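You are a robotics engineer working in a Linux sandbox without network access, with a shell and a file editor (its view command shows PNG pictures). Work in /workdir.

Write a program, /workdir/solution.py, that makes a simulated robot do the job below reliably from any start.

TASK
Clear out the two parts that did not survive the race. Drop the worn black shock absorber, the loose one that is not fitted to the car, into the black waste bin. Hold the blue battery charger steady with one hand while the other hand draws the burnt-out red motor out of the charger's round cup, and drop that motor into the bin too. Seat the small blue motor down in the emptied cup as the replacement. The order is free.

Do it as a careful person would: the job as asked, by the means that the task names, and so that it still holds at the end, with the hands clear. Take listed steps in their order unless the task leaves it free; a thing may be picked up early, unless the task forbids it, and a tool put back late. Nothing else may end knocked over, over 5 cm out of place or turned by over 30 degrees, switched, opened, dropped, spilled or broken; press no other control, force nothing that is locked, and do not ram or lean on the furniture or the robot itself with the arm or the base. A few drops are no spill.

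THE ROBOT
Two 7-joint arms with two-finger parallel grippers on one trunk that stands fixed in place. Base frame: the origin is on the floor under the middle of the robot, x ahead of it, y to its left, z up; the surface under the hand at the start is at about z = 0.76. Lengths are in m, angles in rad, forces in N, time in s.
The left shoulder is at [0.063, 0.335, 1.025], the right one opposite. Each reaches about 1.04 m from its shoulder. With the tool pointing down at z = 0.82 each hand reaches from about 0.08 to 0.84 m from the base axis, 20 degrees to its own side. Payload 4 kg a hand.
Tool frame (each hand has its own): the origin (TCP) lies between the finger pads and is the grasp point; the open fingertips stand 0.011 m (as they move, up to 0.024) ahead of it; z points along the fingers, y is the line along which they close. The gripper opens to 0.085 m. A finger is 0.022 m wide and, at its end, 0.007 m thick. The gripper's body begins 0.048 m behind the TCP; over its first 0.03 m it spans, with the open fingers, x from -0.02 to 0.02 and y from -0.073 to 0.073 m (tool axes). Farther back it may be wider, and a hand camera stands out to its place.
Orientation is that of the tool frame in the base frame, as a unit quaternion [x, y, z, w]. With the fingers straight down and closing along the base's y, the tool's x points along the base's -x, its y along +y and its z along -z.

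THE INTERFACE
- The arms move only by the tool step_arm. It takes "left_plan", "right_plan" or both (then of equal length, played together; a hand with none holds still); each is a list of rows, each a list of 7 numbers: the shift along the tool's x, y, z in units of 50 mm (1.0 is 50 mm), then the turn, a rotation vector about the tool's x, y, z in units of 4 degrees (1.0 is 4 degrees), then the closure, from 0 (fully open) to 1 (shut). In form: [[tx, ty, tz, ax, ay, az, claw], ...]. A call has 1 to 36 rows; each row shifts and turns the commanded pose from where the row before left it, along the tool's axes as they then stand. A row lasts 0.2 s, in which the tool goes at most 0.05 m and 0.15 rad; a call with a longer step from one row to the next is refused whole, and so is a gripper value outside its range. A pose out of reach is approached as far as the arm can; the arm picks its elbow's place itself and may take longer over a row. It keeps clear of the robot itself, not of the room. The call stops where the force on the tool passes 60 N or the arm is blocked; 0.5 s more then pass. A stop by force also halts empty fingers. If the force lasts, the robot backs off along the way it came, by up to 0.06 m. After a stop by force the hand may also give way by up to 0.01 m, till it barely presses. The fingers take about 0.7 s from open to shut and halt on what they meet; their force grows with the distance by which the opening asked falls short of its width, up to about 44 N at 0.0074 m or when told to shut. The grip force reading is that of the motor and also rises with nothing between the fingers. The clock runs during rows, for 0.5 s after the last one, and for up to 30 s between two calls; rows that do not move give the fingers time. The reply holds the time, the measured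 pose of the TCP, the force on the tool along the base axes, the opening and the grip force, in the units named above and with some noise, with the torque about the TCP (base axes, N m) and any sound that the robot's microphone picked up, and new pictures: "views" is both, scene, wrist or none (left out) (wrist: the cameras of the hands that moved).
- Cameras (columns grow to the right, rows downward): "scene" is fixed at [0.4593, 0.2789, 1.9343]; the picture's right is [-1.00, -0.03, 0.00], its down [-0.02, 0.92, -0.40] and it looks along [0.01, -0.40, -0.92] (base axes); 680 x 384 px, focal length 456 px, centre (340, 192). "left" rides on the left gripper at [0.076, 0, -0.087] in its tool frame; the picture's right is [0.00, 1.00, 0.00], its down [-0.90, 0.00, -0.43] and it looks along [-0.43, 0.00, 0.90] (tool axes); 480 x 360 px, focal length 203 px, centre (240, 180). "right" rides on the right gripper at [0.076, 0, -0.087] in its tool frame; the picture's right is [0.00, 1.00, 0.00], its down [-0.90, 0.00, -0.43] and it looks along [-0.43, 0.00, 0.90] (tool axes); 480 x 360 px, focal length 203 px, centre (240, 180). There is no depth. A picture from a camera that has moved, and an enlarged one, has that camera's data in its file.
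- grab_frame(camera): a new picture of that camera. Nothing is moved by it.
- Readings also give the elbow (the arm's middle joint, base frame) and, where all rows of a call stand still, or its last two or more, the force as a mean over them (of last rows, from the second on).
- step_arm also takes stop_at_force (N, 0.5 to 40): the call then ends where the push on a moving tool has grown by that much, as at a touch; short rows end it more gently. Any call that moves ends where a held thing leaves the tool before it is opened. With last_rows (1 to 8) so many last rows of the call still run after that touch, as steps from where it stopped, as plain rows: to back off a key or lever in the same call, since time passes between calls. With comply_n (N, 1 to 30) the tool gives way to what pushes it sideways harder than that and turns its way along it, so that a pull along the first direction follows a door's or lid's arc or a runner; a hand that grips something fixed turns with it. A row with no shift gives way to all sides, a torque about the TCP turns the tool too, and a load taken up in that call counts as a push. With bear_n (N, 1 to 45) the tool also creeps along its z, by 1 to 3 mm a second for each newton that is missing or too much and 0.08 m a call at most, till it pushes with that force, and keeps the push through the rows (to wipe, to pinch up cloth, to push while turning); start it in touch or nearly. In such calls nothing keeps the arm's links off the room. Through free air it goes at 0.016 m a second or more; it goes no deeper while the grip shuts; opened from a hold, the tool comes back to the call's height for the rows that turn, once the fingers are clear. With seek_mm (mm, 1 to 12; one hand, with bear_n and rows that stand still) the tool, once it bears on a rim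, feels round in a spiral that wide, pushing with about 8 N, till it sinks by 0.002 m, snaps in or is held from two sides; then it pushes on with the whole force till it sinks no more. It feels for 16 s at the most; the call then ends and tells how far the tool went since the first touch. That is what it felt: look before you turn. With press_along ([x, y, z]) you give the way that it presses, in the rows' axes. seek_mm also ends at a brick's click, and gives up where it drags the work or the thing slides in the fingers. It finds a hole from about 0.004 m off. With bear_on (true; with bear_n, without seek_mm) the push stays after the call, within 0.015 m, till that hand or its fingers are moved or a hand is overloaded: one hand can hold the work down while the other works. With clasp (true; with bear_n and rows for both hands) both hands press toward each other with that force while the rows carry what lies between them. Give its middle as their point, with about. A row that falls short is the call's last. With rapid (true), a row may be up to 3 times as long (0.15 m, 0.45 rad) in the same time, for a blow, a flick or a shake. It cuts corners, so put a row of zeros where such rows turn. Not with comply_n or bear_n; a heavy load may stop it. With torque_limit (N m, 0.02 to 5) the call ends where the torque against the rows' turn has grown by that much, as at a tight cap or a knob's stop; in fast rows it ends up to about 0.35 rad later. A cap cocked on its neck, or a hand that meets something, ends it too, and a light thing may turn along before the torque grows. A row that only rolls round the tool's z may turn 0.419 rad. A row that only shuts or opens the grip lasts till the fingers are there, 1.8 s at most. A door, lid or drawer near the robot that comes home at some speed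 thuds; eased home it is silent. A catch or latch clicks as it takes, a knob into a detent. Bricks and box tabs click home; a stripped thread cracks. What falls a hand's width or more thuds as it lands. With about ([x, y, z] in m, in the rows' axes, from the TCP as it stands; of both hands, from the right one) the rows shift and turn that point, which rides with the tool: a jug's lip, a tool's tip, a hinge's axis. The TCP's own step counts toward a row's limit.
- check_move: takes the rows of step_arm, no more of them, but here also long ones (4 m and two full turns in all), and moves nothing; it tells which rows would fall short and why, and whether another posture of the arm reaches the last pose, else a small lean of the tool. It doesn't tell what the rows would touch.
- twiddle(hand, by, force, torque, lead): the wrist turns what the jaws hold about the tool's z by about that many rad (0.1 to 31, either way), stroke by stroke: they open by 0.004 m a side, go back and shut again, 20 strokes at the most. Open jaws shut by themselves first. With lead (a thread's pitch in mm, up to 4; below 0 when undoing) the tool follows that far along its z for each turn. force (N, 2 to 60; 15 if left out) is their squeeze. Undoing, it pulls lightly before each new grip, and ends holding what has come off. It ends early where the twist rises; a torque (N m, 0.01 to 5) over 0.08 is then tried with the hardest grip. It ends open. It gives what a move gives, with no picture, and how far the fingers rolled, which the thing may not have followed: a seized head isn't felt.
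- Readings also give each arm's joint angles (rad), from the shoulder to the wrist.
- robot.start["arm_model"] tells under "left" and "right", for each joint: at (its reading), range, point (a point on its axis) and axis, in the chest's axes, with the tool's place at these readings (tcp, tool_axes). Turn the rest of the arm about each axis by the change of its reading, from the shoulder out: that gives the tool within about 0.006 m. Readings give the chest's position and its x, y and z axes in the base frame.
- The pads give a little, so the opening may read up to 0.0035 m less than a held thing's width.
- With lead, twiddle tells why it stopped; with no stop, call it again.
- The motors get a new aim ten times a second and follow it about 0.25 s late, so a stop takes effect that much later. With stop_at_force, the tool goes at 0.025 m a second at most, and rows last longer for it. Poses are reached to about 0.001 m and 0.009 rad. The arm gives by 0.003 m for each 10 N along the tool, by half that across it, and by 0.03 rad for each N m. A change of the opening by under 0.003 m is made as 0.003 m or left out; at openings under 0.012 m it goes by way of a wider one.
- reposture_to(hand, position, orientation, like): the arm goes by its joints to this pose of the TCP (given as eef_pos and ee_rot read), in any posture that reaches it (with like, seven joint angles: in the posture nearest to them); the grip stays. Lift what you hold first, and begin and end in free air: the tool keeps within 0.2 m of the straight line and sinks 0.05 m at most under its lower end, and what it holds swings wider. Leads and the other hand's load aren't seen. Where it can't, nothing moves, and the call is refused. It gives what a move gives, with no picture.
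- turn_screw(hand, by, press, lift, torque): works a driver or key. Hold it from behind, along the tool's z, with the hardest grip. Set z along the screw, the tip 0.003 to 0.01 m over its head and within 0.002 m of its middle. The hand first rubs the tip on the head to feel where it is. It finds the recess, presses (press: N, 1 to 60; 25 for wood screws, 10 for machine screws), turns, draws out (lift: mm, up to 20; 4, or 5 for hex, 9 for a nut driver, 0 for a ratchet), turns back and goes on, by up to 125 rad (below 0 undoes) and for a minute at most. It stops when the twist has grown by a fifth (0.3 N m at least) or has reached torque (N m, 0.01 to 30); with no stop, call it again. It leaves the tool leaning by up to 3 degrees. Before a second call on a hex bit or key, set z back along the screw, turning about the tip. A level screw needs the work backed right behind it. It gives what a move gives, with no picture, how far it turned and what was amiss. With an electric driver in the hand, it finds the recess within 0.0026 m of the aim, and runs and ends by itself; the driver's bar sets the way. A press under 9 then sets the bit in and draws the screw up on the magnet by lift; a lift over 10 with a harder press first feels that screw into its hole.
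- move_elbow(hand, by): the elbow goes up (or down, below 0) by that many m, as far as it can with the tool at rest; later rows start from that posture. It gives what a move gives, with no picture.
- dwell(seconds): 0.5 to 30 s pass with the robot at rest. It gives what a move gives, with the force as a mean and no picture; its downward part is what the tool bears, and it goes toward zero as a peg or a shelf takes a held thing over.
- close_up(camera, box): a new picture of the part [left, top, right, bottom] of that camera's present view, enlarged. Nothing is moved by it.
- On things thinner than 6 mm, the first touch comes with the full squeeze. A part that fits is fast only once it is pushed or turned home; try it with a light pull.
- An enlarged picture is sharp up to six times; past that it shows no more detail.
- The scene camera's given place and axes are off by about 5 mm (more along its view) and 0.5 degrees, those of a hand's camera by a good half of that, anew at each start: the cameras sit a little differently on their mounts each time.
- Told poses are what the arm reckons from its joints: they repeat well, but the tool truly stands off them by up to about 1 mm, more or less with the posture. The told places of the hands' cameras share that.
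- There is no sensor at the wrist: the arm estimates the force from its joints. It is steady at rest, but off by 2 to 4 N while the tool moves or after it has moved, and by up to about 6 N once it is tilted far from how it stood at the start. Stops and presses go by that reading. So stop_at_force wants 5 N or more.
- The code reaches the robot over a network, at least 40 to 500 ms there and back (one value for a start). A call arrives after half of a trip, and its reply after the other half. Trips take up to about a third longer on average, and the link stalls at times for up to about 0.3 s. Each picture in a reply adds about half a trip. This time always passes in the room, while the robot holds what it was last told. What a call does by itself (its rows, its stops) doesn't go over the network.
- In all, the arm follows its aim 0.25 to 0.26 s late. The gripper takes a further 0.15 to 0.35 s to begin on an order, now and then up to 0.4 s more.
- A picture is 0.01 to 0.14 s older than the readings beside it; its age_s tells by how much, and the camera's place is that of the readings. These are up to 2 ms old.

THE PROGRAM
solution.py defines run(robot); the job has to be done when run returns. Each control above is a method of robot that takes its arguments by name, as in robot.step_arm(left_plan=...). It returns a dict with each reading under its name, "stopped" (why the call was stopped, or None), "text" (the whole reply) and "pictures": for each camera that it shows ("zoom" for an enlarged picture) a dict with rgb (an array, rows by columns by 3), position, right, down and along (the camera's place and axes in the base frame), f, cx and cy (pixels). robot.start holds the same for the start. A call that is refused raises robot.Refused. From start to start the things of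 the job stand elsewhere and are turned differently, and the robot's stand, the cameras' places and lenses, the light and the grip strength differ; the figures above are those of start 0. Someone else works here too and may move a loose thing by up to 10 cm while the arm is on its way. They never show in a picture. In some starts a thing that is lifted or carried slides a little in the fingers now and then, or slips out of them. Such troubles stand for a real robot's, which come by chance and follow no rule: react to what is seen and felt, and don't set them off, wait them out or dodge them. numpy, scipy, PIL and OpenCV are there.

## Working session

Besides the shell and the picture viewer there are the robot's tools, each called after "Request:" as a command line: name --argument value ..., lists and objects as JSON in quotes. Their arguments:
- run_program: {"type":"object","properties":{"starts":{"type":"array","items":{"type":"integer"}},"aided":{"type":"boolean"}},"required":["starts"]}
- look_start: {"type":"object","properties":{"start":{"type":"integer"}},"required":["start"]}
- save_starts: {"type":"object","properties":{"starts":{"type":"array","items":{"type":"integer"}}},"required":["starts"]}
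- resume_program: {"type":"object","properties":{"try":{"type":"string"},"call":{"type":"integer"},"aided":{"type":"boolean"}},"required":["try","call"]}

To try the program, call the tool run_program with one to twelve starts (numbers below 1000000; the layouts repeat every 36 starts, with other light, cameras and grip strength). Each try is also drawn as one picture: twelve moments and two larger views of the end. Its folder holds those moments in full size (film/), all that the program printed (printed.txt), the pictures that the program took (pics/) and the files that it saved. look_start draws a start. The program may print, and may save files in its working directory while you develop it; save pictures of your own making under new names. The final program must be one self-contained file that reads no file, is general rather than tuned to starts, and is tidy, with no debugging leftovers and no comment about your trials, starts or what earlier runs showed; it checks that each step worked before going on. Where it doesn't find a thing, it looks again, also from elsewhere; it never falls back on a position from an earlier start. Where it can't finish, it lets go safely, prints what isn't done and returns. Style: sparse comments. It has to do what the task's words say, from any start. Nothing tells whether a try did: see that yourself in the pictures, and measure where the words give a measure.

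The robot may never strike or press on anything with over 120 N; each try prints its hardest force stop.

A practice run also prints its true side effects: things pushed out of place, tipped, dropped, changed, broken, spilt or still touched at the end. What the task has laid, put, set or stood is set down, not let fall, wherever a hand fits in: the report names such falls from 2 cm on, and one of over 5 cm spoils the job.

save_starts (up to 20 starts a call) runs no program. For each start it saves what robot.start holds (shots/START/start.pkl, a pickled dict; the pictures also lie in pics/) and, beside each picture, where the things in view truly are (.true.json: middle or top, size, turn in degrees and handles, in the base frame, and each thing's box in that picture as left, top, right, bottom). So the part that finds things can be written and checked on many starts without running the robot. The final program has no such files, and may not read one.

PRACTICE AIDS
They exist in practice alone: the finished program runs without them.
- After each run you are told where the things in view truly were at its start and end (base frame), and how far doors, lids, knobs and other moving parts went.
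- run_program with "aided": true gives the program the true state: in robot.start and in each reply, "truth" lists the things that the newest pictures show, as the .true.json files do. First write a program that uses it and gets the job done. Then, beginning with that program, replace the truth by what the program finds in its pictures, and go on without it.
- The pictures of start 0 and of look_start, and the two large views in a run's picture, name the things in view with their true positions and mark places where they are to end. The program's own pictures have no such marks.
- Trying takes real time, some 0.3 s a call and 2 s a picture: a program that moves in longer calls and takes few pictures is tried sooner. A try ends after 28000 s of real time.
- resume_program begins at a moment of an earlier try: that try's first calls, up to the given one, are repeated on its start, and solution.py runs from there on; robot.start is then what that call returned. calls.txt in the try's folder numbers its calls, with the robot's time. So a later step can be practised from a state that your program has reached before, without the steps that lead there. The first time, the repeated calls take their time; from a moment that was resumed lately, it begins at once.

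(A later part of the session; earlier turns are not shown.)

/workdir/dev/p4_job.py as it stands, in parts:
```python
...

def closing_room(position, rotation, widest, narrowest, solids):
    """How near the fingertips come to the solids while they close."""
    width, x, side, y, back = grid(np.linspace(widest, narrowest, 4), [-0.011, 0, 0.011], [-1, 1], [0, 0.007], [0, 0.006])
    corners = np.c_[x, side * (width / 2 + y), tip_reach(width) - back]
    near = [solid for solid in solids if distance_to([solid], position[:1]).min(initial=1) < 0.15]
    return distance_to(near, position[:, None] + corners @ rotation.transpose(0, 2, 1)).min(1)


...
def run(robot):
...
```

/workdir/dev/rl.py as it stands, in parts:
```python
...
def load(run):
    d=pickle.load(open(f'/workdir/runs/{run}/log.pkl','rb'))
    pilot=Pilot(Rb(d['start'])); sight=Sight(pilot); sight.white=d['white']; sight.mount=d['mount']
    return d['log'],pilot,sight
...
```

View /workdir/v/c76936.png

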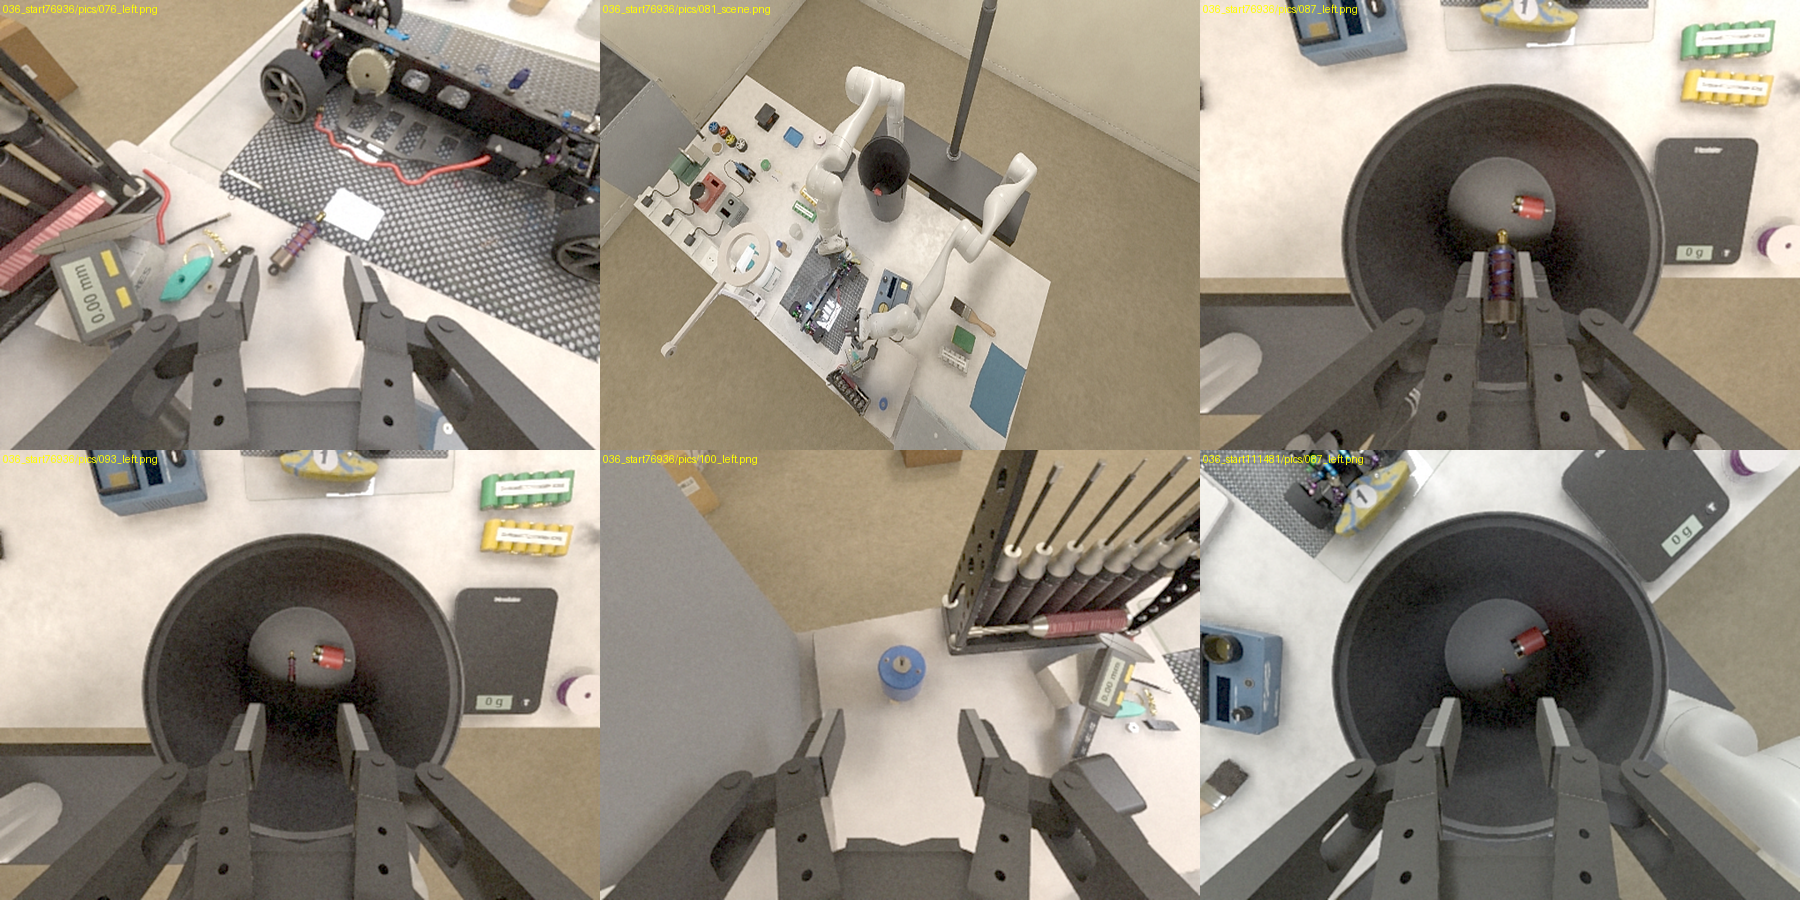

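Request:
run_program --starts '[180002,187601,195200,202799,210398,217997,225596,233195,240794,248393,255992,263591]'

```text
start 180002: the program ran to its end; ended at 163 s after 91 calls; force stops 0; side effects: none; picture: runs/037_start180002/film.png
truly, at the start (base frame, m): shock absorber middle [0.834, -0.028, 0.781], turned -90.0 degrees; waste bin middle [0.317, -0.235, 0.895], turned -164.0 degrees; battery charger middle [0.464, 0.124, 0.79], turned -157.0 degrees; electric motor middle [0.405, 0.123, 0.829], turned -157.0 degrees; electric motor middle [0.877, 0.17, 0.8], turned -43.0 degrees; charger motor cup top [0.405, 0.123, 0.802], turned -157.0 degrees; charger start key middle [0.438, 0.173, 0.802], slid to -0.0 (shut 0.0, open 0.002); charger mode dial middle [0.484, 0.191, 0.81], turned to 0.0 degrees (shut 0.0, open 120.0)
truly, at the end (base frame, m): waste bin middle [0.318, -0.236, 0.895], turned -164.0 degrees; battery charger middle [0.464, 0.124, 0.79], turned -157.0 degrees; electric motor middle [0.406, 0.123, 0.829], turned -123.0 degrees; charger motor cup top [0.405, 0.123, 0.802], turned -157.0 degrees; spray bottle trigger middle [0.835, -0.472, 0.985], turned to -0.0 degrees (shut 0.0, open 20.0); oil bottle cap middle [0.755, -0.48, 0.863], turned -90.0 degrees; charger mode dial middle [0.484, 0.191, 0.81], turned to 0.0 degrees (shut 0.0, open 120.0); motor shaft middle [0.406, 0.123, 0.836], turned to -0.0 degrees (shut 0.0, open 360.0); measuring cup middle [0.67, -0.475, 0.79], turned -90.0 degrees; charger start key middle [0.438, 0.172, 0.802], slid to -0.0 (shut 0.0, open 0.002); battery pack middle [0.575, -0.51, 0.771], turned -87.0 degrees; shock oil bottle middle [0.755, -0.48, 0.814], turned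 -90.0 degrees; battery pack middle [0.505, -0.52, 0.771], turned -94.0 degrees
truly, parts that move: charger start key slides from 0 (shut) to 2 (open) mm: -0 at the start, -0 to -0 on the way, -0 at the end; charger mode dial turns from 0 (shut) to 120 (open) degrees: 0 at the start, 0 to 0 on the way, 0 at the end; motor shaft turns from 0 (shut) to 360 (open) degrees: -0 at the start, -0 to 0.8 on the way, -0 at the end; front right car wheel turns from 0 (shut) to 360 (open) degrees: -0 at the start, -0 to -0 on the way, -0 at the end; front suspension arm turns from 0 (shut) to 6 (open) degrees: -0 at the start, -0 to -0 on the way, -0 at the end; motor shaft turns from 0 (shut) to 360 (open) degrees: 0 at the start, 0 to 0 on the way, 0 at the end; motor shaft turns from 0 (shut) to 360 (open) degrees: -0 at the start, -0 to -0 on the way, -0 at the end; right steering hub turns from -18 (shut) to 18 (open) degrees: -0 at the start, -0 to -0 on the way, -0 at the end
Done: the shock absorber and the red motor are in the bin, and the blue motor is in the cup.

start 187601: the program ran to its end; ended at 194 s after 103 calls; force stops 0; side effects: none; picture: runs/037_start187601/film.png
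truly, at the start (base frame, m): shock absorber middle [0.834, -0.178, 0.781], turned -90.0 degrees; waste bin middle [0.324, -0.306, 0.895], turned 156.0 degrees; battery charger middle [0.601, -0.013, 0.79], turned 131.0 degrees; electric motor middle [0.582, 0.043, 0.829], turned 131.0 degrees; electric motor middle [0.961, 0.116, 0.8], turned 144.0 degrees; charger motor cup top [0.582, 0.043, 0.802], turned 131.0 degrees
truly, at the end (base frame, m): shock absorber middle [0.375, -0.305, 0.771], turned -178.0 degrees; waste bin middle [0.324, -0.306, 0.895], turned 156.0 degrees; battery charger middle [0.601, -0.013, 0.79], turned 131.0 degrees; electric motor middle [0.302, -0.263, 0.782], turned -165.0 degrees; electric motor middle [0.583, 0.043, 0.829], turned 138.0 degrees; charger motor cup top [0.582, 0.043, 0.802], turned 131.0 degrees; motor shaft middle [0.583, 0.043, 0.836], turned to 0.0 degrees (shut 0.0, open 360.0); upper washers drawer middle [0.93, 0.219, 1.008], slid to 0.0 (shut 0.0, open 0.125); charger start key middle [0.639, 0.027, 0.802], slid to -0.0 (shut 0.0, open 0.002); charger mode dial middle [0.671, -0.012, 0.81], turned to 0.0 degrees (shut 0.0, open 120.0); upper wheel nuts drawer middle [0.93, 0.316, 1.008], slid to 0.0 (shut 0.0, open 0.125); lower washers drawer middle [0.93, 0.219, 0.935], slid to 0.0 (shut 0.0, open 0.125); sponge middle [0.59, 0.28, 0.776]
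truly, parts that move: charger mode dial turns from 0 (shut) to 120 (open) degrees: 0 at the start, 0 to 0 on the way, 0 at the end; charger start key slides from 0 (shut) to 2 (open) mm: -0 at the start, -0 to -0 on the way, -0 at the end; front right car wheel turns from 0 (shut) to 360 (open) degrees: -0 at the start, -0 to -0 on the way, -0 at the end; right steering hub turns from -18 (shut) to 18 (open) degrees: -0 at the start, -0 to -0 on the way, -0 at the end; motor shaft turns from 0 (shut) to 360 (open) degrees: 0 at the start, -0.5 to 0 on the way, 0 at the end; front suspension arm turns from 0 (shut) to 6 (open) degrees: -0 at the start, -0 to -0 on the way, -0 at the end; front left car wheel turns from 0 (shut) to 360 (open) degrees: -0 at the start, -0 to -0 on the way, -0 at the end; left steering hub turns from -18 (shut) to 18 (open) degrees: -0 at the start, -0 to -0 on the way, -0 at the end
Done: the shock absorber and the red motor are in the bin, and the blue motor is in the cup.

start 195200: the program ran to its end; ended at 222 s after 118 calls; force stops 0; side effects: none; picture: runs/037_start195200/film.png
truly, at the start (base frame, m): shock absorber middle [0.516, 0.028, 0.781], turned 90.0 degrees; waste bin middle [0.947, 0.228, 0.895], turned -104.0 degrees; battery charger middle [0.749, -0.161, 0.79], turned 135.0 degrees; electric motor middle [0.726, -0.107, 0.829], turned 135.0 degrees; electric motor middle [0.408, -0.275, 0.8], turned 28.0 degrees; charger motor cup top [0.726, -0.107, 0.802], turned 135.0 degrees; upper washers drawer middle [0.42, -0.369, 1.008], slid to 0.0 (shut 0.0, open 0.125); lower washers drawer middle [0.42, -0.369, 0.935], slid to 0.0 (shut 0.0, open 0.125); upper wheel nuts drawer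 middle [0.42, -0.466, 1.008], slid to 0.0 (shut 0.0, open 0.125); hex driver middle [0.363, -0.139, 0.849], turned 86.0 degrees; hex driver middle [0.365, -0.119, 0.849], turned 86.0 degrees; hex driver middle [0.373, -0.017, 0.849], turned 86.0 degrees; hex driver middle [0.367, -0.099, 0.849], turned 86.0 degrees; hex driver middle [0.368, -0.078, 0.849], turned 86.0 degrees; spray bottle trigger middle [0.515, 0.472, 0.985], turned to -0.0 degrees (shut 0.0, open 20.0); hex driver middle [0.371, -0.038, 0.849], turned 86.0 degrees
truly, at the end (base frame, m): shock absorber middle [0.922, 0.111, 0.772], turned 9.0 degrees; waste bin middle [0.94, 0.185, 0.895], turned -102.0 degrees; battery charger middle [0.749, -0.161, 0.79], turned 135.0 degrees; electric motor middle [0.923, 0.194, 0.782], turned -122.0 degrees; electric motor middle [0.726, -0.107, 0.829], turned 91.0 degrees; charger motor cup top [0.726, -0.107, 0.802], turned 135.0 degrees; upper washers drawer middle [0.42, -0.369, 1.008], slid to 0.0 (shut 0.0, open 0.125); lower washers drawer middle [0.42, -0.369, 0.935], slid to 0.0 (shut 0.0, open 0.125); drive pins drawer middle [0.42, -0.563, 1.008], slid to 0.0 (shut 0.0, open 0.125); upper bearings drawer middle [0.42, -0.369, 0.862], slid to 0.0 (shut 0.0, open 0.125); shocks drawer middle [0.42, -0.563, 0.935], slid to 0.0 (shut 0.0, open 0.125); upper screws drawer middle [0.42, -0.66, 1.008], slid to 0.0 (shut 0.0, open 0.125); battery pack middle [0.682, -0.42, 0.771], turned 98.0 degrees; motor shaft middle [0.726, -0.107, 0.836], turned to 0.0 degrees (shut 0.0, open 360.0)
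truly, parts that move: upper washers drawer slides from 0 (shut) to 125 (open) mm: 0 at the start, 0 to 0 on the way, 0 at the end; lower washers drawer slides from 0 (shut) to 125 (open) mm: 0 at the start, 0 to 0 on the way, 0 at the end; upper wheel nuts drawer slides from 0 (shut) to 125 (open) mm: 0 at the start, 0 to 0 on the way, 0 at the end; spray bottle trigger turns from 0 (shut) to 20 (open) degrees: -0 at the start, -0 to -0 on the way, -0 at the end; charger mode dial turns from 0 (shut) to 120 (open) degrees: 0 at the start, 0 to 0 on the way, 0 at the end; upper bearings drawer slides from 0 (shut) to 125 (open) mm: 0 at the start, 0 to 0 on the way, 0 at the end; motor shaft turns from 0 (shut) to 360 (open) degrees: -0 at the start, -0 to 3.2 on the way, 0 at the end; charger start key slides from 0 (shut) to 2 (open) mm: -0 at the start, -0 to -0 on the way, -0 at the end
Done: the shock absorber and the red motor are in the bin, and the blue motor is in the cup.

start 202799: the program ran to its end; ended at 203 s after 100 calls; force stops 0; side effects: none; picture: runs/037_start202799/film.png
truly, at the start (base frame, m): shock absorber middle [0.884, -0.078, 0.781], turned -90.0 degrees; waste bin middle [0.393, -0.214, 0.895], turned 35.0 degrees; battery charger middle [0.593, 0.116, 0.79], turned -50.0 degrees; electric motor middle [0.611, 0.06, 0.829], turned -50.0 degrees; electric motor middle [0.86, 0.194, 0.8], turned -19.0 degrees; charger motor cup top [0.611, 0.06, 0.802], turned -50.0 degrees
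truly, at the end (base frame, m): shock absorber middle [0.385, -0.19, 0.772], turned 141.0 degrees; waste bin middle [0.397, -0.216, 0.895], turned 35.0 degrees; battery charger middle [0.593, 0.116, 0.79], turned -50.0 degrees; electric motor middle [0.459, -0.231, 0.793], turned -23.0 degrees; electric motor middle [0.612, 0.061, 0.829], turned -23.0 degrees; charger motor cup top [0.611, 0.06, 0.802], turned -50.0 degrees; motor shaft middle [0.612, 0.061, 0.836], turned to -0.0 degrees (shut 0.0, open 360.0); charger mode dial middle [0.523, 0.116, 0.81], turned to 0.0 degrees (shut 0.0, open 120.0); charger start key middle [0.554, 0.077, 0.802], slid to -0.0 (shut 0.0, open 0.002)
truly, parts that move: lower washers drawer slides from 0 (shut) to 125 (open) mm: 0 at the start, 0 to 0 on the way, 0 at the end; upper washers drawer slides from 0 (shut) to 125 (open) mm: 0 at the start, 0 to 0 on the way, 0 at the end; upper bearings drawer slides from 0 (shut) to 125 (open) mm: 0 at the start, 0 to 0 on the way, 0 at the end; lower bearings drawer slides from 0 (shut) to 125 (open) mm: 0 at the start, 0 to 0 on the way, 0 at the end; lower wheel nuts drawer slides from 0 (shut) to 125 (open) mm: 0 at the start, 0 to 0 on the way, 0 at the end; motor shaft turns from 0 (shut) to 360 (open) degrees: -0 at the start, -0 to 0.4 on the way, -0 at the end; charger mode dial turns from 0 (shut) to 120 (open) degrees: 0 at the start, 0 to 0 on the way, 0 at the end; motor shaft turns from 0 (shut) to 360 (open) degrees: -0 at the start, -0 to -0 on the way, -0 at the end
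Done: the shock absorber and the red motor are in the bin, and the blue motor is in the cup.

start 210398: the program ran to its end; ended at 161 s after 97 calls; force stops 0; side effects: none; picture: runs/037_start210398/film.png
truly, at the start (base frame, m): shock absorber middle [0.834, -0.128, 0.781], turned -90.0 degrees; waste bin middle [0.318, -0.157, 0.895], turned -116.0 degrees; battery charger middle [0.475, 0.121, 0.79], turned -95.0 degrees; electric motor middle [0.448, 0.068, 0.829], turned -95.0 degrees; electric motor middle [0.815, 0.158, 0.8], turned 116.0 degrees; charger motor cup top [0.448, 0.068, 0.802], turned -95.0 degrees; charger mode dial middle [0.426, 0.171, 0.81], turned to 0.0 degrees (shut 0.0, open 120.0); charger start key middle [0.42, 0.121, 0.802], slid to -0.0 (shut 0.0, open 0.002)
truly, at the end (base frame, m): waste bin middle [0.316, -0.158, 0.895], turned -116.0 degrees; battery charger middle [0.475, 0.121, 0.79], turned -95.0 degrees; electric motor middle [0.276, -0.191, 0.782], turned 82.0 degrees; electric motor middle [0.448, 0.069, 0.829], turned 104.0 degrees; charger motor cup top [0.448, 0.068, 0.802], turned -95.0 degrees; motor shaft middle [0.448, 0.069, 0.836], turned to -0.0 degrees (shut 0.0, open 360.0); upper washers drawer middle [0.93, 0.269, 1.008], slid to 0.0 (shut 0.0, open 0.125); charger mode dial middle [0.426, 0.171, 0.81], turned to 0.0 degrees (shut 0.0, open 120.0); charger start key middle [0.42, 0.121, 0.802], slid to -0.0 (shut 0.0, open 0.002); charger plug middle [0.559, -0.005, 0.781], turned -89.0 degrees
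truly, parts that move: charger mode dial turns from 0 (shut) to 120 (open) degrees: 0 at the start, 0 to 0 on the way, 0 at the end; charger start key slides from 0 (shut) to 2 (open) mm: -0 at the start, -0 to -0 on the way, -0 at the end; lower washers drawer slides from 0 (shut) to 125 (open) mm: 0 at the start, 0 to 0 on the way, 0 at the end; upper washers drawer slides from 0 (shut) to 125 (open) mm: 0 at the start, 0 to 0 on the way, 0 at the end; upper bearings drawer slides from 0 (shut) to 125 (open) mm: 0 at the start, 0 to 0 on the way, 0 at the end; lower bearings drawer slides from 0 (shut) to 125 (open) mm: 0 at the start, 0 to 0 on the way, 0 at the end; lower wheel nuts drawer slides from 0 (shut) to 125 (open) mm: 0 at the start, 0 to 0 on the way, 0 at the end; motor shaft turns from 0 (shut) to 360 (open) degrees: 0 at the start, 0 to 2.6 on the way, -0 at the end
Done: the shock absorber and the red motor are in the bin, and the blue motor is in the cup.

start 217997: the program ran to its end; ended at 182 s after 98 calls; force stops 0; side effects: none; picture: runs/037_start217997/film.png
truly, at the start (base frame, m): shock absorber middle [0.516, 0.128, 0.781], turned 90.0 degrees; waste bin middle [0.957, 0.159, 0.895], turned -30.0 degrees; battery charger middle [0.7, -0.08, 0.79], turned 90.0 degrees; electric motor middle [0.722, -0.025, 0.829], turned 90.0 degrees; electric motor middle [0.369, -0.178, 0.8], turned -167.0 degrees; charger motor cup top [0.722, -0.025, 0.802], turned 90.0 degrees; upper washers drawer middle [0.42, -0.269, 1.008], slid to 0.0 (shut 0.0, open 0.125); upper wheel nuts drawer middle [0.42, -0.366, 1.008], slid to 0.0 (shut 0.0, open 0.125); lower washers drawer middle [0.42, -0.269, 0.935], slid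 to 0.0 (shut 0.0, open 0.125); lower wheel nuts drawer middle [0.42, -0.366, 0.935], slid to 0.0 (shut 0.0, open 0.125); hex driver middle [0.373, 0.083, 0.849], turned 85.0 degrees; drive pins drawer middle [0.42, -0.463, 1.008], slid to 0.0 (shut 0.0, open 0.125); hex driver middle [0.371, 0.062, 0.849], turned 85.0 degrees; hex driver middle [0.37, 0.042, 0.849], turned 85.0 degrees; upper bearings drawer middle [0.42, -0.269, 0.862], slid to 0.0 (shut 0.0, open 0.125); hex driver middle [0.368, 0.022, 0.849], turned 85.0 degrees
truly, at the end (base frame, m): shock absorber middle [0.92, 0.134, 0.772], turned 166.0 degrees; waste bin middle [0.95, 0.139, 0.895], turned -32.0 degrees; battery charger middle [0.7, -0.08, 0.79], turned 90.0 degrees; electric motor middle [0.91, 0.095, 0.782], turned 161.0 degrees; electric motor middle [0.723, -0.026, 0.829], turned -152.0 degrees; charger motor cup top [0.722, -0.025, 0.802], turned 90.0 degrees; upper wheel nuts drawer middle [0.42, -0.366, 1.008], slid to 0.0 (shut 0.0, open 0.125); upper washers drawer middle [0.42, -0.269, 1.008], slid to 0.0 (shut 0.0, open 0.125); drive pins drawer middle [0.42, -0.463, 1.008], slid to 0.0 (shut 0.0, open 0.125); lower wheel nuts drawer middle [0.42, -0.366, 0.935], slid to 0.0 (shut 0.0, open 0.125); upper screws drawer middle [0.42, -0.56, 1.008], slid to 0.0 (shut 0.0, open 0.125); lower washers drawer middle [0.42, -0.269, 0.935], slid to 0.0 (shut 0.0, open 0.125); shocks drawer middle [0.42, -0.463, 0.935], slid to 0.0 (shut 0.0, open 0.125)
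truly, parts that move: upper washers drawer slides from 0 (shut) to 125 (open) mm: 0 at the start, 0 to 0 on the way, 0 at the end; upper wheel nuts drawer slides from 0 (shut) to 125 (open) mm: 0 at the start, 0 to 0 on the way, 0 at the end; lower washers drawer slides from 0 (shut) to 125 (open) mm: 0 at the start, 0 to 0 on the way, 0 at the end; lower wheel nuts drawer slides from 0 (shut) to 125 (open) mm: 0 at the start, 0 to 0 on the way, 0 at the end; drive pins drawer slides from 0 (shut) to 125 (open) mm: 0 at the start, 0 to 0 on the way, 0 at the end; upper bearings drawer slides from 0 (shut) to 125 (open) mm: 0 at the start, 0 to 0 on the way, 0 at the end; motor shaft turns from 0 (shut) to 360 (open) degrees: 0 at the start, -2.5 to 0 on the way, 0 at the end; upper spur gears drawer slides from 0 (shut) to 125 (open) mm: 0 at the start, 0 to 0 on the way, 0 at the end
Done: the shock absorber and the red motor are in the bin, and the blue motor is in the cup.

start 225596: the program ran to its end; ended at 232 s after 118 calls; force stops 0; side effects: none; picture: runs/037_start225596/film.png
truly, at the start (base frame, m): shock absorber middle [0.834, -0.128, 0.781], turned -90.0 degrees; waste bin middle [0.407, -0.223, 0.895], turned -116.0 degrees; battery charger middle [0.514, 0.046, 0.79], turned -180.0 degrees; electric motor middle [0.459, 0.068, 0.829], turned -180.0 degrees; electric motor middle [0.948, 0.14, 0.8], turned -78.0 degrees; charger motor cup top [0.459, 0.068, 0.802], turned -180.0 degrees
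truly, at the end (base frame, m): shock absorber middle [0.415, -0.288, 0.772], turned -126.0 degrees; waste bin middle [0.407, -0.223, 0.895], turned -116.0 degrees; battery charger middle [0.514, 0.046, 0.79], turned -180.0 degrees; electric motor middle [0.416, -0.218, 0.782], turned 92.0 degrees; electric motor middle [0.46, 0.067, 0.829], turned -81.0 degrees; charger mode dial middle [0.559, 0.1, 0.81], turned to 0.0 degrees (shut 0.0, open 120.0); motor shaft middle [0.46, 0.067, 0.836], turned to 0.0 degrees (shut 0.0, open 360.0); charger start key middle [0.509, 0.101, 0.802], slid to -0.0 (shut 0.0, open 0.002); upper washers drawer middle [0.93, 0.269, 1.008], slid to 0.0 (shut 0.0, open 0.125)
truly, parts that move: lower washers drawer slides from 0 (shut) to 125 (open) mm: 0 at the start, 0 to 0 on the way, 0 at the end; motor shaft turns from 0 (shut) to 360 (open) degrees: -0 at the start, -0 to -0 on the way, 0 at the end; charger mode dial turns from 0 (shut) to 120 (open) degrees: 0 at the start, 0 to 0 on the way, 0 at the end; charger start key slides from 0 (shut) to 2 (open) mm: -0 at the start, -0 to -0 on the way, -0 at the end; motor shaft turns from 0 (shut) to 360 (open) degrees: 0 at the start, 0 to 0 on the way, 0 at the end; motor shaft turns from 0 (shut) to 360 (open) degrees: -0 at the start, -0 to -0 on the way, -0 at the end; front right car wheel turns from 0 (shut) to 360 (open) degrees: -0 at the start, -0 to -0 on the way, -0 at the end; right steering hub turns from -18 (shut) to 18 (open) degrees: -0 at the start, -0 to -0 on the way, -0 at the end
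Done: the shock absorber and the red motor are in the bin, and the blue motor is in the cup.

start 233195: the program ran to its end; ended at 191 s after 120 calls; force stops 0; side effects: caliper was pushed out of place; picture: runs/037_start233195/film.png
truly, at the start (base frame, m): shock absorber middle [0.884, -0.128, 0.781], turned -90.0 degrees; waste bin middle [0.369, -0.281, 0.895], turned 20.0 degrees; battery charger middle [0.6, 0.036, 0.79], turned -107.0 degrees; electric motor middle [0.563, -0.01, 0.829], turned -107.0 degrees; electric motor middle [0.857, 0.106, 0.8], turned 171.0 degrees; charger motor cup top [0.563, -0.01, 0.802], turned -107.0 degrees
truly, at the end (base frame, m): shock absorber middle [0.398, -0.269, 0.772], turned 76.0 degrees; waste bin middle [0.369, -0.283, 0.895], turned 20.0 degrees; battery charger middle [0.6, 0.036, 0.79], turned -107.0 degrees; electric motor middle [0.41, -0.332, 0.782], turned 171.0 degrees; electric motor middle [0.564, -0.009, 0.829], turned 166.0 degrees; charger motor cup top [0.563, -0.01, 0.802], turned -107.0 degrees; charger mode dial middle [0.561, 0.095, 0.81], turned to 0.0 degrees (shut 0.0, open 120.0); motor shaft middle [0.564, -0.009, 0.836], turned to -0.0 degrees (shut 0.0, open 360.0); charger start key middle [0.546, 0.047, 0.802], slid to -0.0 (shut 0.0, open 0.002)
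truly, parts that move: lower washers drawer slides from 0 (shut) to 125 (open) mm: 0 at the start, 0 to 0 on the way, 0 at the end; upper washers drawer slides from 0 (shut) to 125 (open) mm: 0 at the start, 0 to 0 on the way, 0 at the end; upper bearings drawer slides from 0 (shut) to 125 (open) mm: 0 at the start, 0 to 0 on the way, 0 at the end; lower bearings drawer slides from 0 (shut) to 125 (open) mm: 0 at the start, 0 to 0 on the way, 0 at the end; motor shaft turns from 0 (shut) to 360 (open) degrees: -0 at the start, -0 to 2.1 on the way, -0 at the end; charger mode dial turns from 0 (shut) to 120 (open) degrees: 0 at the start, 0 to 0 on the way, 0 at the end; charger start key slides from 0 (shut) to 2 (open) mm: -0 at the start, -0 to -0 on the way, -0 at the end; motor shaft turns from 0 (shut) to 360 (open) degrees: 0 at the start, 0 to 0 on the way, 0 at the end
Done: the shock absorber and the red motor are in the bin, and the blue motor is in the cup.

start 240794: the program ran to its end; ended at 184 s after 94 calls; force stops 0; side effects: none; picture: runs/037_start240794/film.png
truly, at the start (base frame, m): shock absorber middle [0.834, -0.028, 0.781], turned -90.0 degrees; waste bin middle [0.423, -0.206, 0.895], turned 95.0 degrees; battery charger middle [0.45, 0.201, 0.79], turned 126.0 degrees; electric motor middle [0.436, 0.258, 0.829], turned 126.0 degrees; electric motor middle [0.966, 0.23, 0.8], turned 64.0 degrees; charger motor cup top [0.436, 0.258, 0.802], turned 126.0 degrees; charger plug middle [0.35, 0.131, 0.78], turned -113.0 degrees
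truly, at the end (base frame, m): shock absorber middle [0.396, -0.204, 0.772], turned 171.0 degrees; waste bin middle [0.422, -0.205, 0.895], turned 95.0 degrees; battery charger middle [0.45, 0.201, 0.79], turned 126.0 degrees; electric motor middle [0.392, -0.163, 0.782], turned -148.0 degrees; electric motor middle [0.436, 0.257, 0.829], turned 130.0 degrees; charger motor cup top [0.436, 0.258, 0.802], turned 126.0 degrees; charger mode dial middle [0.521, 0.196, 0.81], turned to 0.0 degrees (shut 0.0, open 120.0); motor shaft middle [0.436, 0.257, 0.836], turned to 0.0 degrees (shut 0.0, open 360.0); charger start key middle [0.492, 0.237, 0.802], slid to -0.0 (shut 0.0, open 0.002)
truly, parts that move: charger mode dial turns from 0 (shut) to 120 (open) degrees: 0 at the start, 0 to 0 on the way, 0 at the end; charger start key slides from 0 (shut) to 2 (open) mm: -0 at the start, -0 to -0 on the way, -0 at the end; front right car wheel turns from 0 (shut) to 360 (open) degrees: -0 at the start, -0 to -0 on the way, -0 at the end; right steering hub turns from -18 (shut) to 18 (open) degrees: -0 at the start, -0 to -0 on the way, -0 at the end; front suspension arm turns from 0 (shut) to 6 (open) degrees: -0 at the start, -0 to -0 on the way, -0 at the end; motor shaft turns from 0 (shut) to 360 (open) degrees: 0 at the start, -0.7 to 0 on the way, 0 at the end; front left car wheel turns from 0 (shut) to 360 (open) degrees: -0 at the start, -0 to -0 on the way, -0 at the end; left steering hub turns from -18 (shut) to 18 (open) degrees: -0 at the start, -0 to -0 on the way, -0 at the end
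Done: the shock absorber and the red motor are in the bin, and the blue motor is in the cup.

start 248393: the program ran to its end; ended at 196 s after 100 calls; force stops 0; side effects: none; picture: runs/037_start248393/film.png
truly, at the start (base frame, m): shock absorber middle [0.834, 0.322, 0.781], turned -90.0 degrees; waste bin middle [0.292, 0.123, 0.895], turned 23.0 degrees; battery charger middle [0.625, 0.47, 0.79], turned 159.0 degrees; electric motor middle [0.581, 0.51, 0.829], turned 159.0 degrees; electric motor middle [0.987, 0.623, 0.8], turned -31.0 degrees; charger motor cup top [0.581, 0.51, 0.802], turned 159.0 degrees
truly, at the end (base frame, m): waste bin middle [0.291, 0.121, 0.895], turned 22.0 degrees; battery charger middle [0.625, 0.468, 0.79], turned 159.0 degrees; electric motor middle [0.262, 0.078, 0.782], turned 156.0 degrees; electric motor middle [0.581, 0.509, 0.829], turned 40.0 degrees; charger motor cup top [0.582, 0.509, 0.802], turned 159.0 degrees; soldering heat dial middle [0.748, -0.48, 0.83], turned to 0.0 degrees (shut 0.0, open 270.0); soldering iron middle [0.6, -0.538, 0.794], turned -90.0 degrees; soldering iron rest middle [0.6, -0.57, 0.781], turned -90.0 degrees; solder reel middle [0.515, -0.506, 0.772], turned -90.0 degrees; soldering iron cord middle [0.647, -0.616, 0.769]; soldering station middle [0.77, -0.48, 0.791], turned -90.0 degrees; tyre warmer lid middle [0.798, -0.67, 0.831], turned to -0.0 degrees (shut 0.0, open 105.0)
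truly, parts that move: charger mode dial turns from 0 (shut) to 120 (open) degrees: 0 at the start, 0 to 0 on the way, 0 at the end; front right car wheel turns from 0 (shut) to 360 (open) degrees: -0 at the start, -0 to -0 on the way, -0 at the end; right steering hub turns from -18 (shut) to 18 (open) degrees: -0 at the start, -0 to -0 on the way, -0 at the end; front suspension arm turns from 0 (shut) to 6 (open) degrees: -0 at the start, -0 to -0 on the way, -0 at the end; charger start key slides from 0 (shut) to 2 (open) mm: -0 at the start, -0 to -0 on the way, -0 at the end; motor shaft turns from 0 (shut) to 360 (open) degrees: -0 at the start, -1.8 to -0 on the way, -0 at the end; rear right car wheel turns from 0 (shut) to 360 (open) degrees: -0 at the start, -0 to -0 on the way, -0 at the end; front left car wheel turns from 0 (shut) to 360 (open) degrees: -0 at the start, -0 to -0 on the way, -0 at the end
Done: the shock absorber and the red motor are in the bin, and the blue motor is in the cup.

start 255992: the program ran to its end; ended at 215 s after 130 calls; force stops 0; side effects: none; picture: runs/037_start255992/film.png
truly, at the start (base frame, m): shock absorber middle [0.834, -0.078, 0.781], turned -90.0 degrees; waste bin middle [0.345, -0.193, 0.895], turned -141.0 degrees; battery charger middle [0.483, 0.11, 0.79], turned -118.0 degrees; electric motor middle [0.438, 0.072, 0.829], turned -118.0 degrees; electric motor middle [0.902, 0.189, 0.8], turned -168.0 degrees; charger motor cup top [0.438, 0.072, 0.802], turned -118.0 degrees; charger mode dial middle [0.456, 0.175, 0.81], turned to 0.0 degrees (shut 0.0, open 120.0); charger start key middle [0.432, 0.131, 0.802], slid to -0.0 (shut 0.0, open 0.002)
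truly, at the end (base frame, m): shock absorber middle [0.329, -0.217, 0.772], turned 126.0 degrees; waste bin middle [0.345, -0.195, 0.895], turned -141.0 degrees; battery charger middle [0.483, 0.11, 0.79], turned -118.0 degrees; electric motor middle [0.336, -0.26, 0.793], turned -105.0 degrees; electric motor middle [0.439, 0.072, 0.829], turned -168.0 degrees; charger motor cup top [0.438, 0.072, 0.802], turned -118.0 degrees; motor shaft middle [0.439, 0.072, 0.836], turned to -0.0 degrees (shut 0.0, open 360.0); charger mode dial middle [0.457, 0.175, 0.81], turned to 0.0 degrees (shut 0.0, open 120.0); charger start key middle [0.432, 0.131, 0.802], slid to -0.0 (shut 0.0, open 0.002); upper washers drawer middle [0.93, 0.319, 1.008], slid to 0.0 (shut 0.0, open 0.125)
truly, parts that move: charger mode dial turns from 0 (shut) to 120 (open) degrees: 0 at the start, 0 to 0 on the way, 0 at the end; charger start key slides from 0 (shut) to 2 (open) mm: -0 at the start, -0 to -0 on the way, -0 at the end; motor shaft turns from 0 (shut) to 360 (open) degrees: 0 at the start, -3.2 to 0 on the way, -0 at the end; front right car wheel turns from 0 (shut) to 360 (open) degrees: -0 at the start, -0 to -0 on the way, -0 at the end; motor shaft turns from 0 (shut) to 360 (open) degrees: 0 at the start, 0 to 0 on the way, 0 at the end; motor shaft turns from 0 (shut) to 360 (open) degrees: 0 at the start, 0 to 0 on the way, 0 at the end; upper washers drawer slides from 0 (shut) to 125 (open) mm: 0 at the start, 0 to 0 on the way, 0 at the end; upper wheel nuts drawer slides from 0 (shut) to 125 (open) mm: 0 at the start, 0 to 0 on the way, 0 at the end
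Done: the shock absorber and the red motor are in the bin, and the blue motor is in the cup.

start 263591: the program ran to its end; ended at 217 s after 124 calls; force stops 0; side effects: none; picture: runs/037_start263591/film.png
truly, at the start (base frame, m): shock absorber middle [0.934, -0.078, 0.781], turned -90.0 degrees; waste bin middle [0.466, -0.209, 0.895], turned -72.0 degrees; battery charger middle [0.665, 0.076, 0.79], turned 8.0 degrees; electric motor middle [0.723, 0.062, 0.829], turned 8.0 degrees; electric motor middle [0.998, 0.159, 0.8], turned -22.0 degrees; charger motor cup top [0.723, 0.061, 0.802], turned 8.0 degrees
truly, at the end (base frame, m): shock absorber middle [0.467, -0.25, 0.771], turned 169.0 degrees; waste bin middle [0.466, -0.209, 0.895], turned -72.0 degrees; battery charger middle [0.665, 0.076, 0.79], turned 8.0 degrees; electric motor middle [0.494, -0.229, 0.791], turned 46.0 degrees; electric motor middle [0.721, 0.061, 0.829], turned -85.0 degrees; charger motor cup top [0.723, 0.061, 0.802], turned 8.0 degrees
truly, parts that move: charger start key slides from 0 (shut) to 2 (open) mm: -0 at the start, -0 to -0 on the way, -0 at the end; motor shaft turns from 0 (shut) to 360 (open) degrees: -0 at the start, -0 to -0 on the way, -0 at the end; motor shaft turns from 0 (shut) to 360 (open) degrees: -0 at the start, -0 to -0 on the way, -0 at the end; motor shaft turns from 0 (shut) to 360 (open) degrees: 0 at the start, 0 to 0 on the way, 0 at the end; charger mode dial turns from 0 (shut) to 120 (open) degrees: 0 at the start, 0 to 0 on the way, 0 at the end; front right car wheel turns from 0 (shut) to 360 (open) degrees: -0 at the start, -0 to -0 on the way, -0 at the end; right steering hub turns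 from -18 (shut) to 18 (open) degrees: -0 at the start, -0 to -0 on the way, -0 at the end; front suspension arm turns from 0 (shut) to 6 (open) degrees: -0 at the start, -0 to -0 on the way, -0 at the end
Done: the shock absorber and the red motor are in the bin, and the blue motor is in the cup.
```

```bash
cd /workdir/runs; for d in 037_*; do echo $d layout=$(( ${d#*start} % 36 )) dwell=$(grep -c dwell $d/calls.txt) calls=$(wc -l < $d/calls.txt); done; cat 037_start233195/calls.txt | tr '\n' ';'; cat > /workdir/dev/sheet.py <<'E'
"""sheet.py OUT RUNDIR [cols] : all plain pictures of a run."""
import sys, glob
from PIL import Image, ImageDraw
fs=[f for f in sorted(glob.glob(sys.argv[2]+'/pics/*.png')) if 'zoom' not in f and '000_' not in f]
W=6; H=(len(fs)+W-1)//W
sheet=Image.new('RGB',(W*320,H*240))
for i,f in enumerate(fs):
    im=Image.open(f).convert('RGB'); im.thumbnail((320,240))
    ImageDraw.Draw(im).text((3,3),f.split('/')[-1],fill=(255,255,0))
    sheet.paste(im,((i%W)*320,(i//W)*240))
sheet.save(sys.argv[1])
E
python /workdir/dev/sheet.py /workdir/v/s233195.png 037_start233195; ls -d *start23 *start59 *start95 *start131 *start167 *start203 2>/dev/null
```

```text
037_start180002 layout=2 dwell=0 calls=91
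037_start187601 layout=5 dwell=0 calls=103
037_start195200 layout=8 dwell=1 calls=118
037_start202799 layout=11 dwell=0 calls=100
037_start210398 layout=14 dwell=0 calls=97
037_start217997 layout=17 dwell=0 calls=98
037_start225596 layout=20 dwell=0 calls=118
037_start233195 layout=23 dwell=1 calls=120
037_start240794 layout=26 dwell=0 calls=94
037_start248393 layout=29 dwell=0 calls=100
037_start255992 layout=32 dwell=1 calls=130
037_start263591 layout=35 dwell=0 calls=124
1 0.1 s grab_frame;2 0.2 s grab_frame;3 0.7 s grab_frame;4 7.4 s step_arm;5 12.7 s reposture_to;6 12.7 s grab_frame;7 15.5 s reposture_to;8 15.6 s grab_frame;9 15.9 s close_up;10 20.9 s step_arm;11 23.6 s reposture_to;12 24.4 s step_arm;13 24.5 s grab_frame;14 24.6 s close_up;15 27.6 s step_arm;16 27.7 s grab_frame;17 29.8 s step_arm;18 29.8 s grab_frame;19 32.1 s step_arm;20 33.7 s step_arm;21 35.0 s step_arm;22 37.2 s step_arm;23 41.7 s reposture_to;24 42.5 s step_arm;25 42.6 s grab_frame;26 42.8 s close_up;27 45.1 s step_arm;28 45.2 s grab_frame;29 47.4 s step_arm;30 47.4 s grab_frame;31 49.7 s step_arm;32 51.5 s step_arm;33 53.5 s step_arm;34 54.9 s step_arm;35 55.7 s step_arm;36 57.2 s step_arm;37 57.3 s grab_frame;38 63.4 s step_arm;39 63.4 s grab_frame;40 67.3 s step_arm;41 68.5 s step_arm;42 69.5 s step_arm;43 72.2 s step_arm;44 72.3 s grab_frame;45 74.0 s step_arm;46 75.2 s step_arm;47 78.1 s reposture_to;48 78.2 s grab_frame;49 78.7 s close_up;50 82.5 s step_arm;51 85.0 s reposture_to;52 87.2 s reposture_to;53 88.0 s step_arm;54 88.1 s grab_frame;55 88.2 s close_up;56 90.9 s step_arm;57 92.7 s reposture_to;58 93.5 s step_arm;59 93.6 s grab_frame;60 95.6 s step_arm;61 95.7 s grab_frame;62 98.0 s step_arm;63 99.4 s step_arm;64 100.6 s step_arm;65 102.0 s step_arm;66 104.6 s dwell;67 104.7 s grab_frame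;68 106.2 s reposture_to;69 106.3 s grab_frame;70 108.6 s reposture_to;71 108.7 s grab_frame;72 109.4 s close_up;73 114.4 s step_arm;74 116.9 s reposture_to;75 117.8 s step_arm;76 117.8 s grab_frame;77 118.0 s close_up;78 121.3 s step_arm;79 123.4 s reposture_to;80 124.2 s step_arm;81 124.3 s grab_frame;82 126.4 s step_arm;83 126.5 s grab_frame;84 128.9 s step_arm;85 130.6 s step_arm;86 132.8 s step_arm;87 132.8 s grab_frame;88 140.8 s step_arm;89 140.9 s grab_frame;90 143.2 s step_arm;91 144.6 s step_arm;92 145.6 s step_arm;93 147.4 s step_arm;94 147.5 s grab_frame;95 148.9 s step_arm;96 157.8 s step_arm;97 159.0 s reposture_to;98 159.8 s step_arm;99 159.9 s grab_frame;100 160.1 s close_up;101 164.8 s step_arm;102 164.9 s grab_frame;103 166.9 s step_arm;104 167.0 s grab_frame;105 169.2 s step_arm;106 171.1 s step_arm;107 173.2 s step_arm;108 177.5 s step_arm;109 177.5 s grab_frame;110 177.7 s close_up;111 178.2 s close_up;112 179.2 s step_arm;113 182.2 s step_arm;114 183.4 s step_arm;115 185.0 s step_arm;116 185.0 s grab_frame;117 185.2 s close_up;118 185.4 s close_up;119 188.6 s reposture_to;120 191.0 s reposture_to;017_start23
020_start23
030_start131
031_start131
032_start131
034_start167
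```

View /workdir/v/s233195.png

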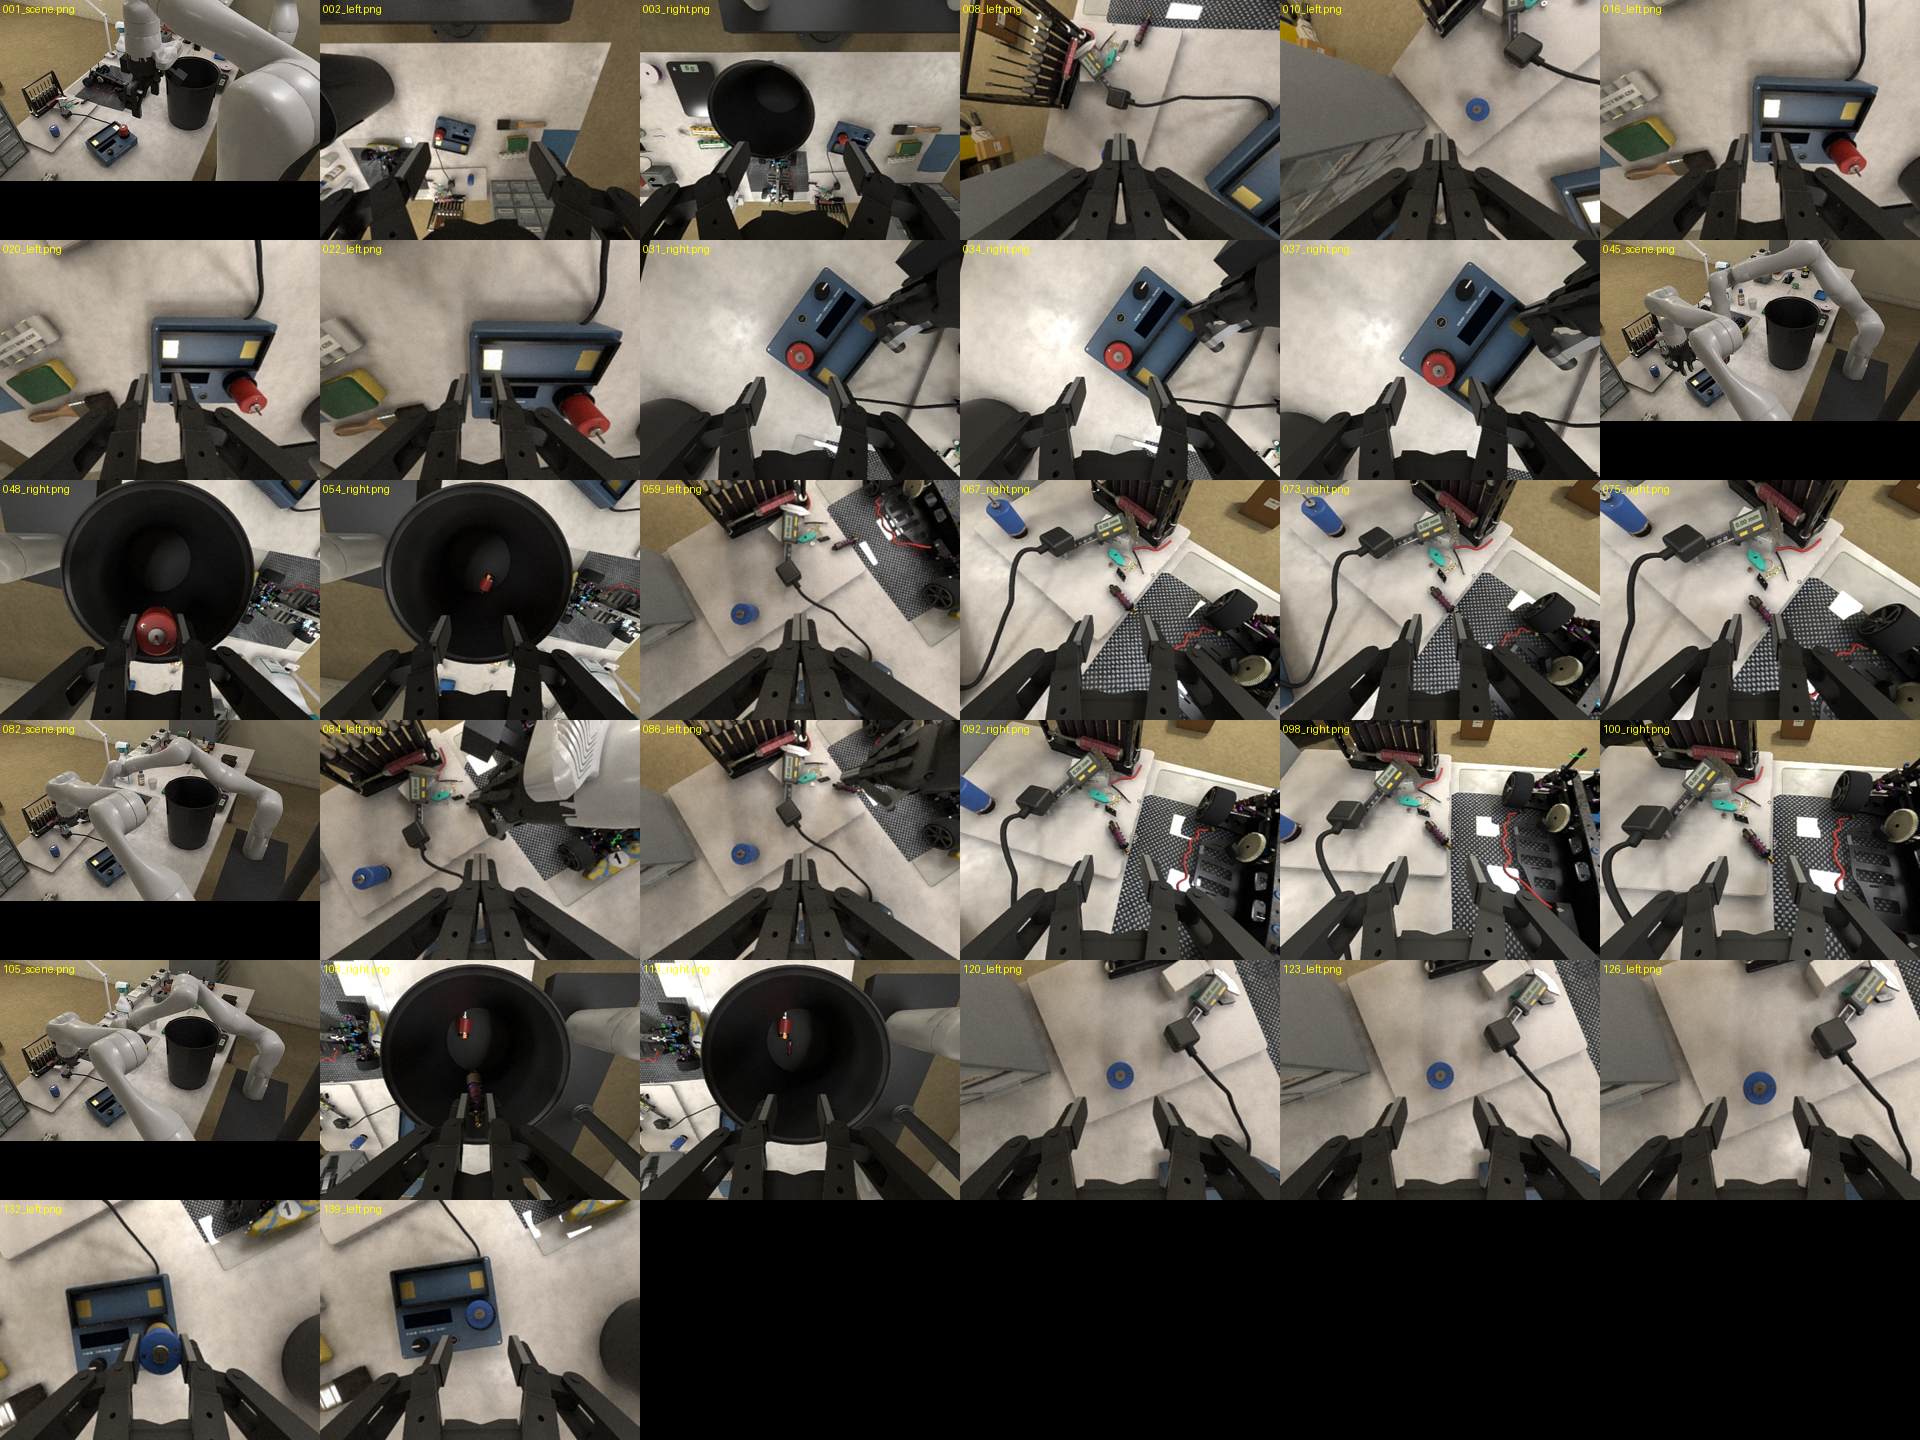

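```bash
cd /workdir/runs; cat > /workdir/dev/spot.py <<'E'
"""spot.py OUT RUNDIR x y z half : all pictures of a run, flattened to level z round a point."""
import sys, glob, json, numpy as np, cv2
out,d=sys.argv[1:3]; x,y,z,half=map(float,sys.argv[3:7])
N=300; tiles=[]
u=np.linspace(half,-half,N); X,Y=np.meshgrid(x+u,y+u,indexing='ij')
P=np.dstack([X,Y,0*X+z])
for f in sorted(glob.glob(d+'/pics/*.png')):
    if '000_' in f: continue
    c=json.load(open(f[:-3]+'json')); im=cv2.imread(f)
    a=(P-c['position'])@np.array([c['right'],c['down'],c['along']]).T
    if a[...,2].min()<0.03: continue
    px=c['f']*a[...,:2]/a[...,2:]+[c['cx']-.5,c['cy']-.5]
    ins=(px[...,0]>0)&(px[...,1]>0)&(px[...,0]<im.shape[1])&(px[...,1]<im.shape[0])
    if ins.mean()<0.55: continue
    t=cv2.remap(im,px.astype(np.float32),None,cv2.INTER_CUBIC)
    t=(255*(t/255.)**0.75).astype(np.uint8)
    for k in range(0,N,50):
        for j in range(0,N,50): cv2.circle(t,(k,j),1,(0,255,0),-1)
    cv2.putText(t,f.split('/')[-1][:-4],(3,14),0,0.5,(0,255,255),1); tiles.append(t)
W=6
while len(tiles)%W: tiles.append(0*tiles[0])
cv2.imwrite(out,np.vstack([np.hstack(tiles[i:i+W]) for i in range(0,len(tiles),W)]))
E
python /workdir/dev/spot.py /workdir/v/cal.png 037_start233195 0.94 -0.04 0.8 0.11; ls 037_start233195/film; grep -h "start 131\|start 23\|start 167" -r ../dev/*.txt 2>/dev/null | head; for d in 017_start23 020_start23 030_start131 031_start131 032_start131 034_start167; do echo $d $(tail -1 $d/calls.txt) dwell=$(grep -c dwell $d/calls.txt); done
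```

```text
00_0s.png
01_13s.png
02_28s.png
03_47s.png
04_63s.png
05_74s.png
06_93s.png
07_105s.png
08_129s.png
09_149s.png
10_167s.png
11_191s.png
017_start23 95 198.1 s reposture_to dwell=0
020_start23 106 206.6 s reposture_to dwell=0
030_start131 93 165.4 s reposture_to dwell=0
031_start131 2 30.8 s grab_frame dwell=1
032_start131 28 432.9 s grab_frame dwell=14
034_start167 93 171.6 s reposture_to dwell=0
```

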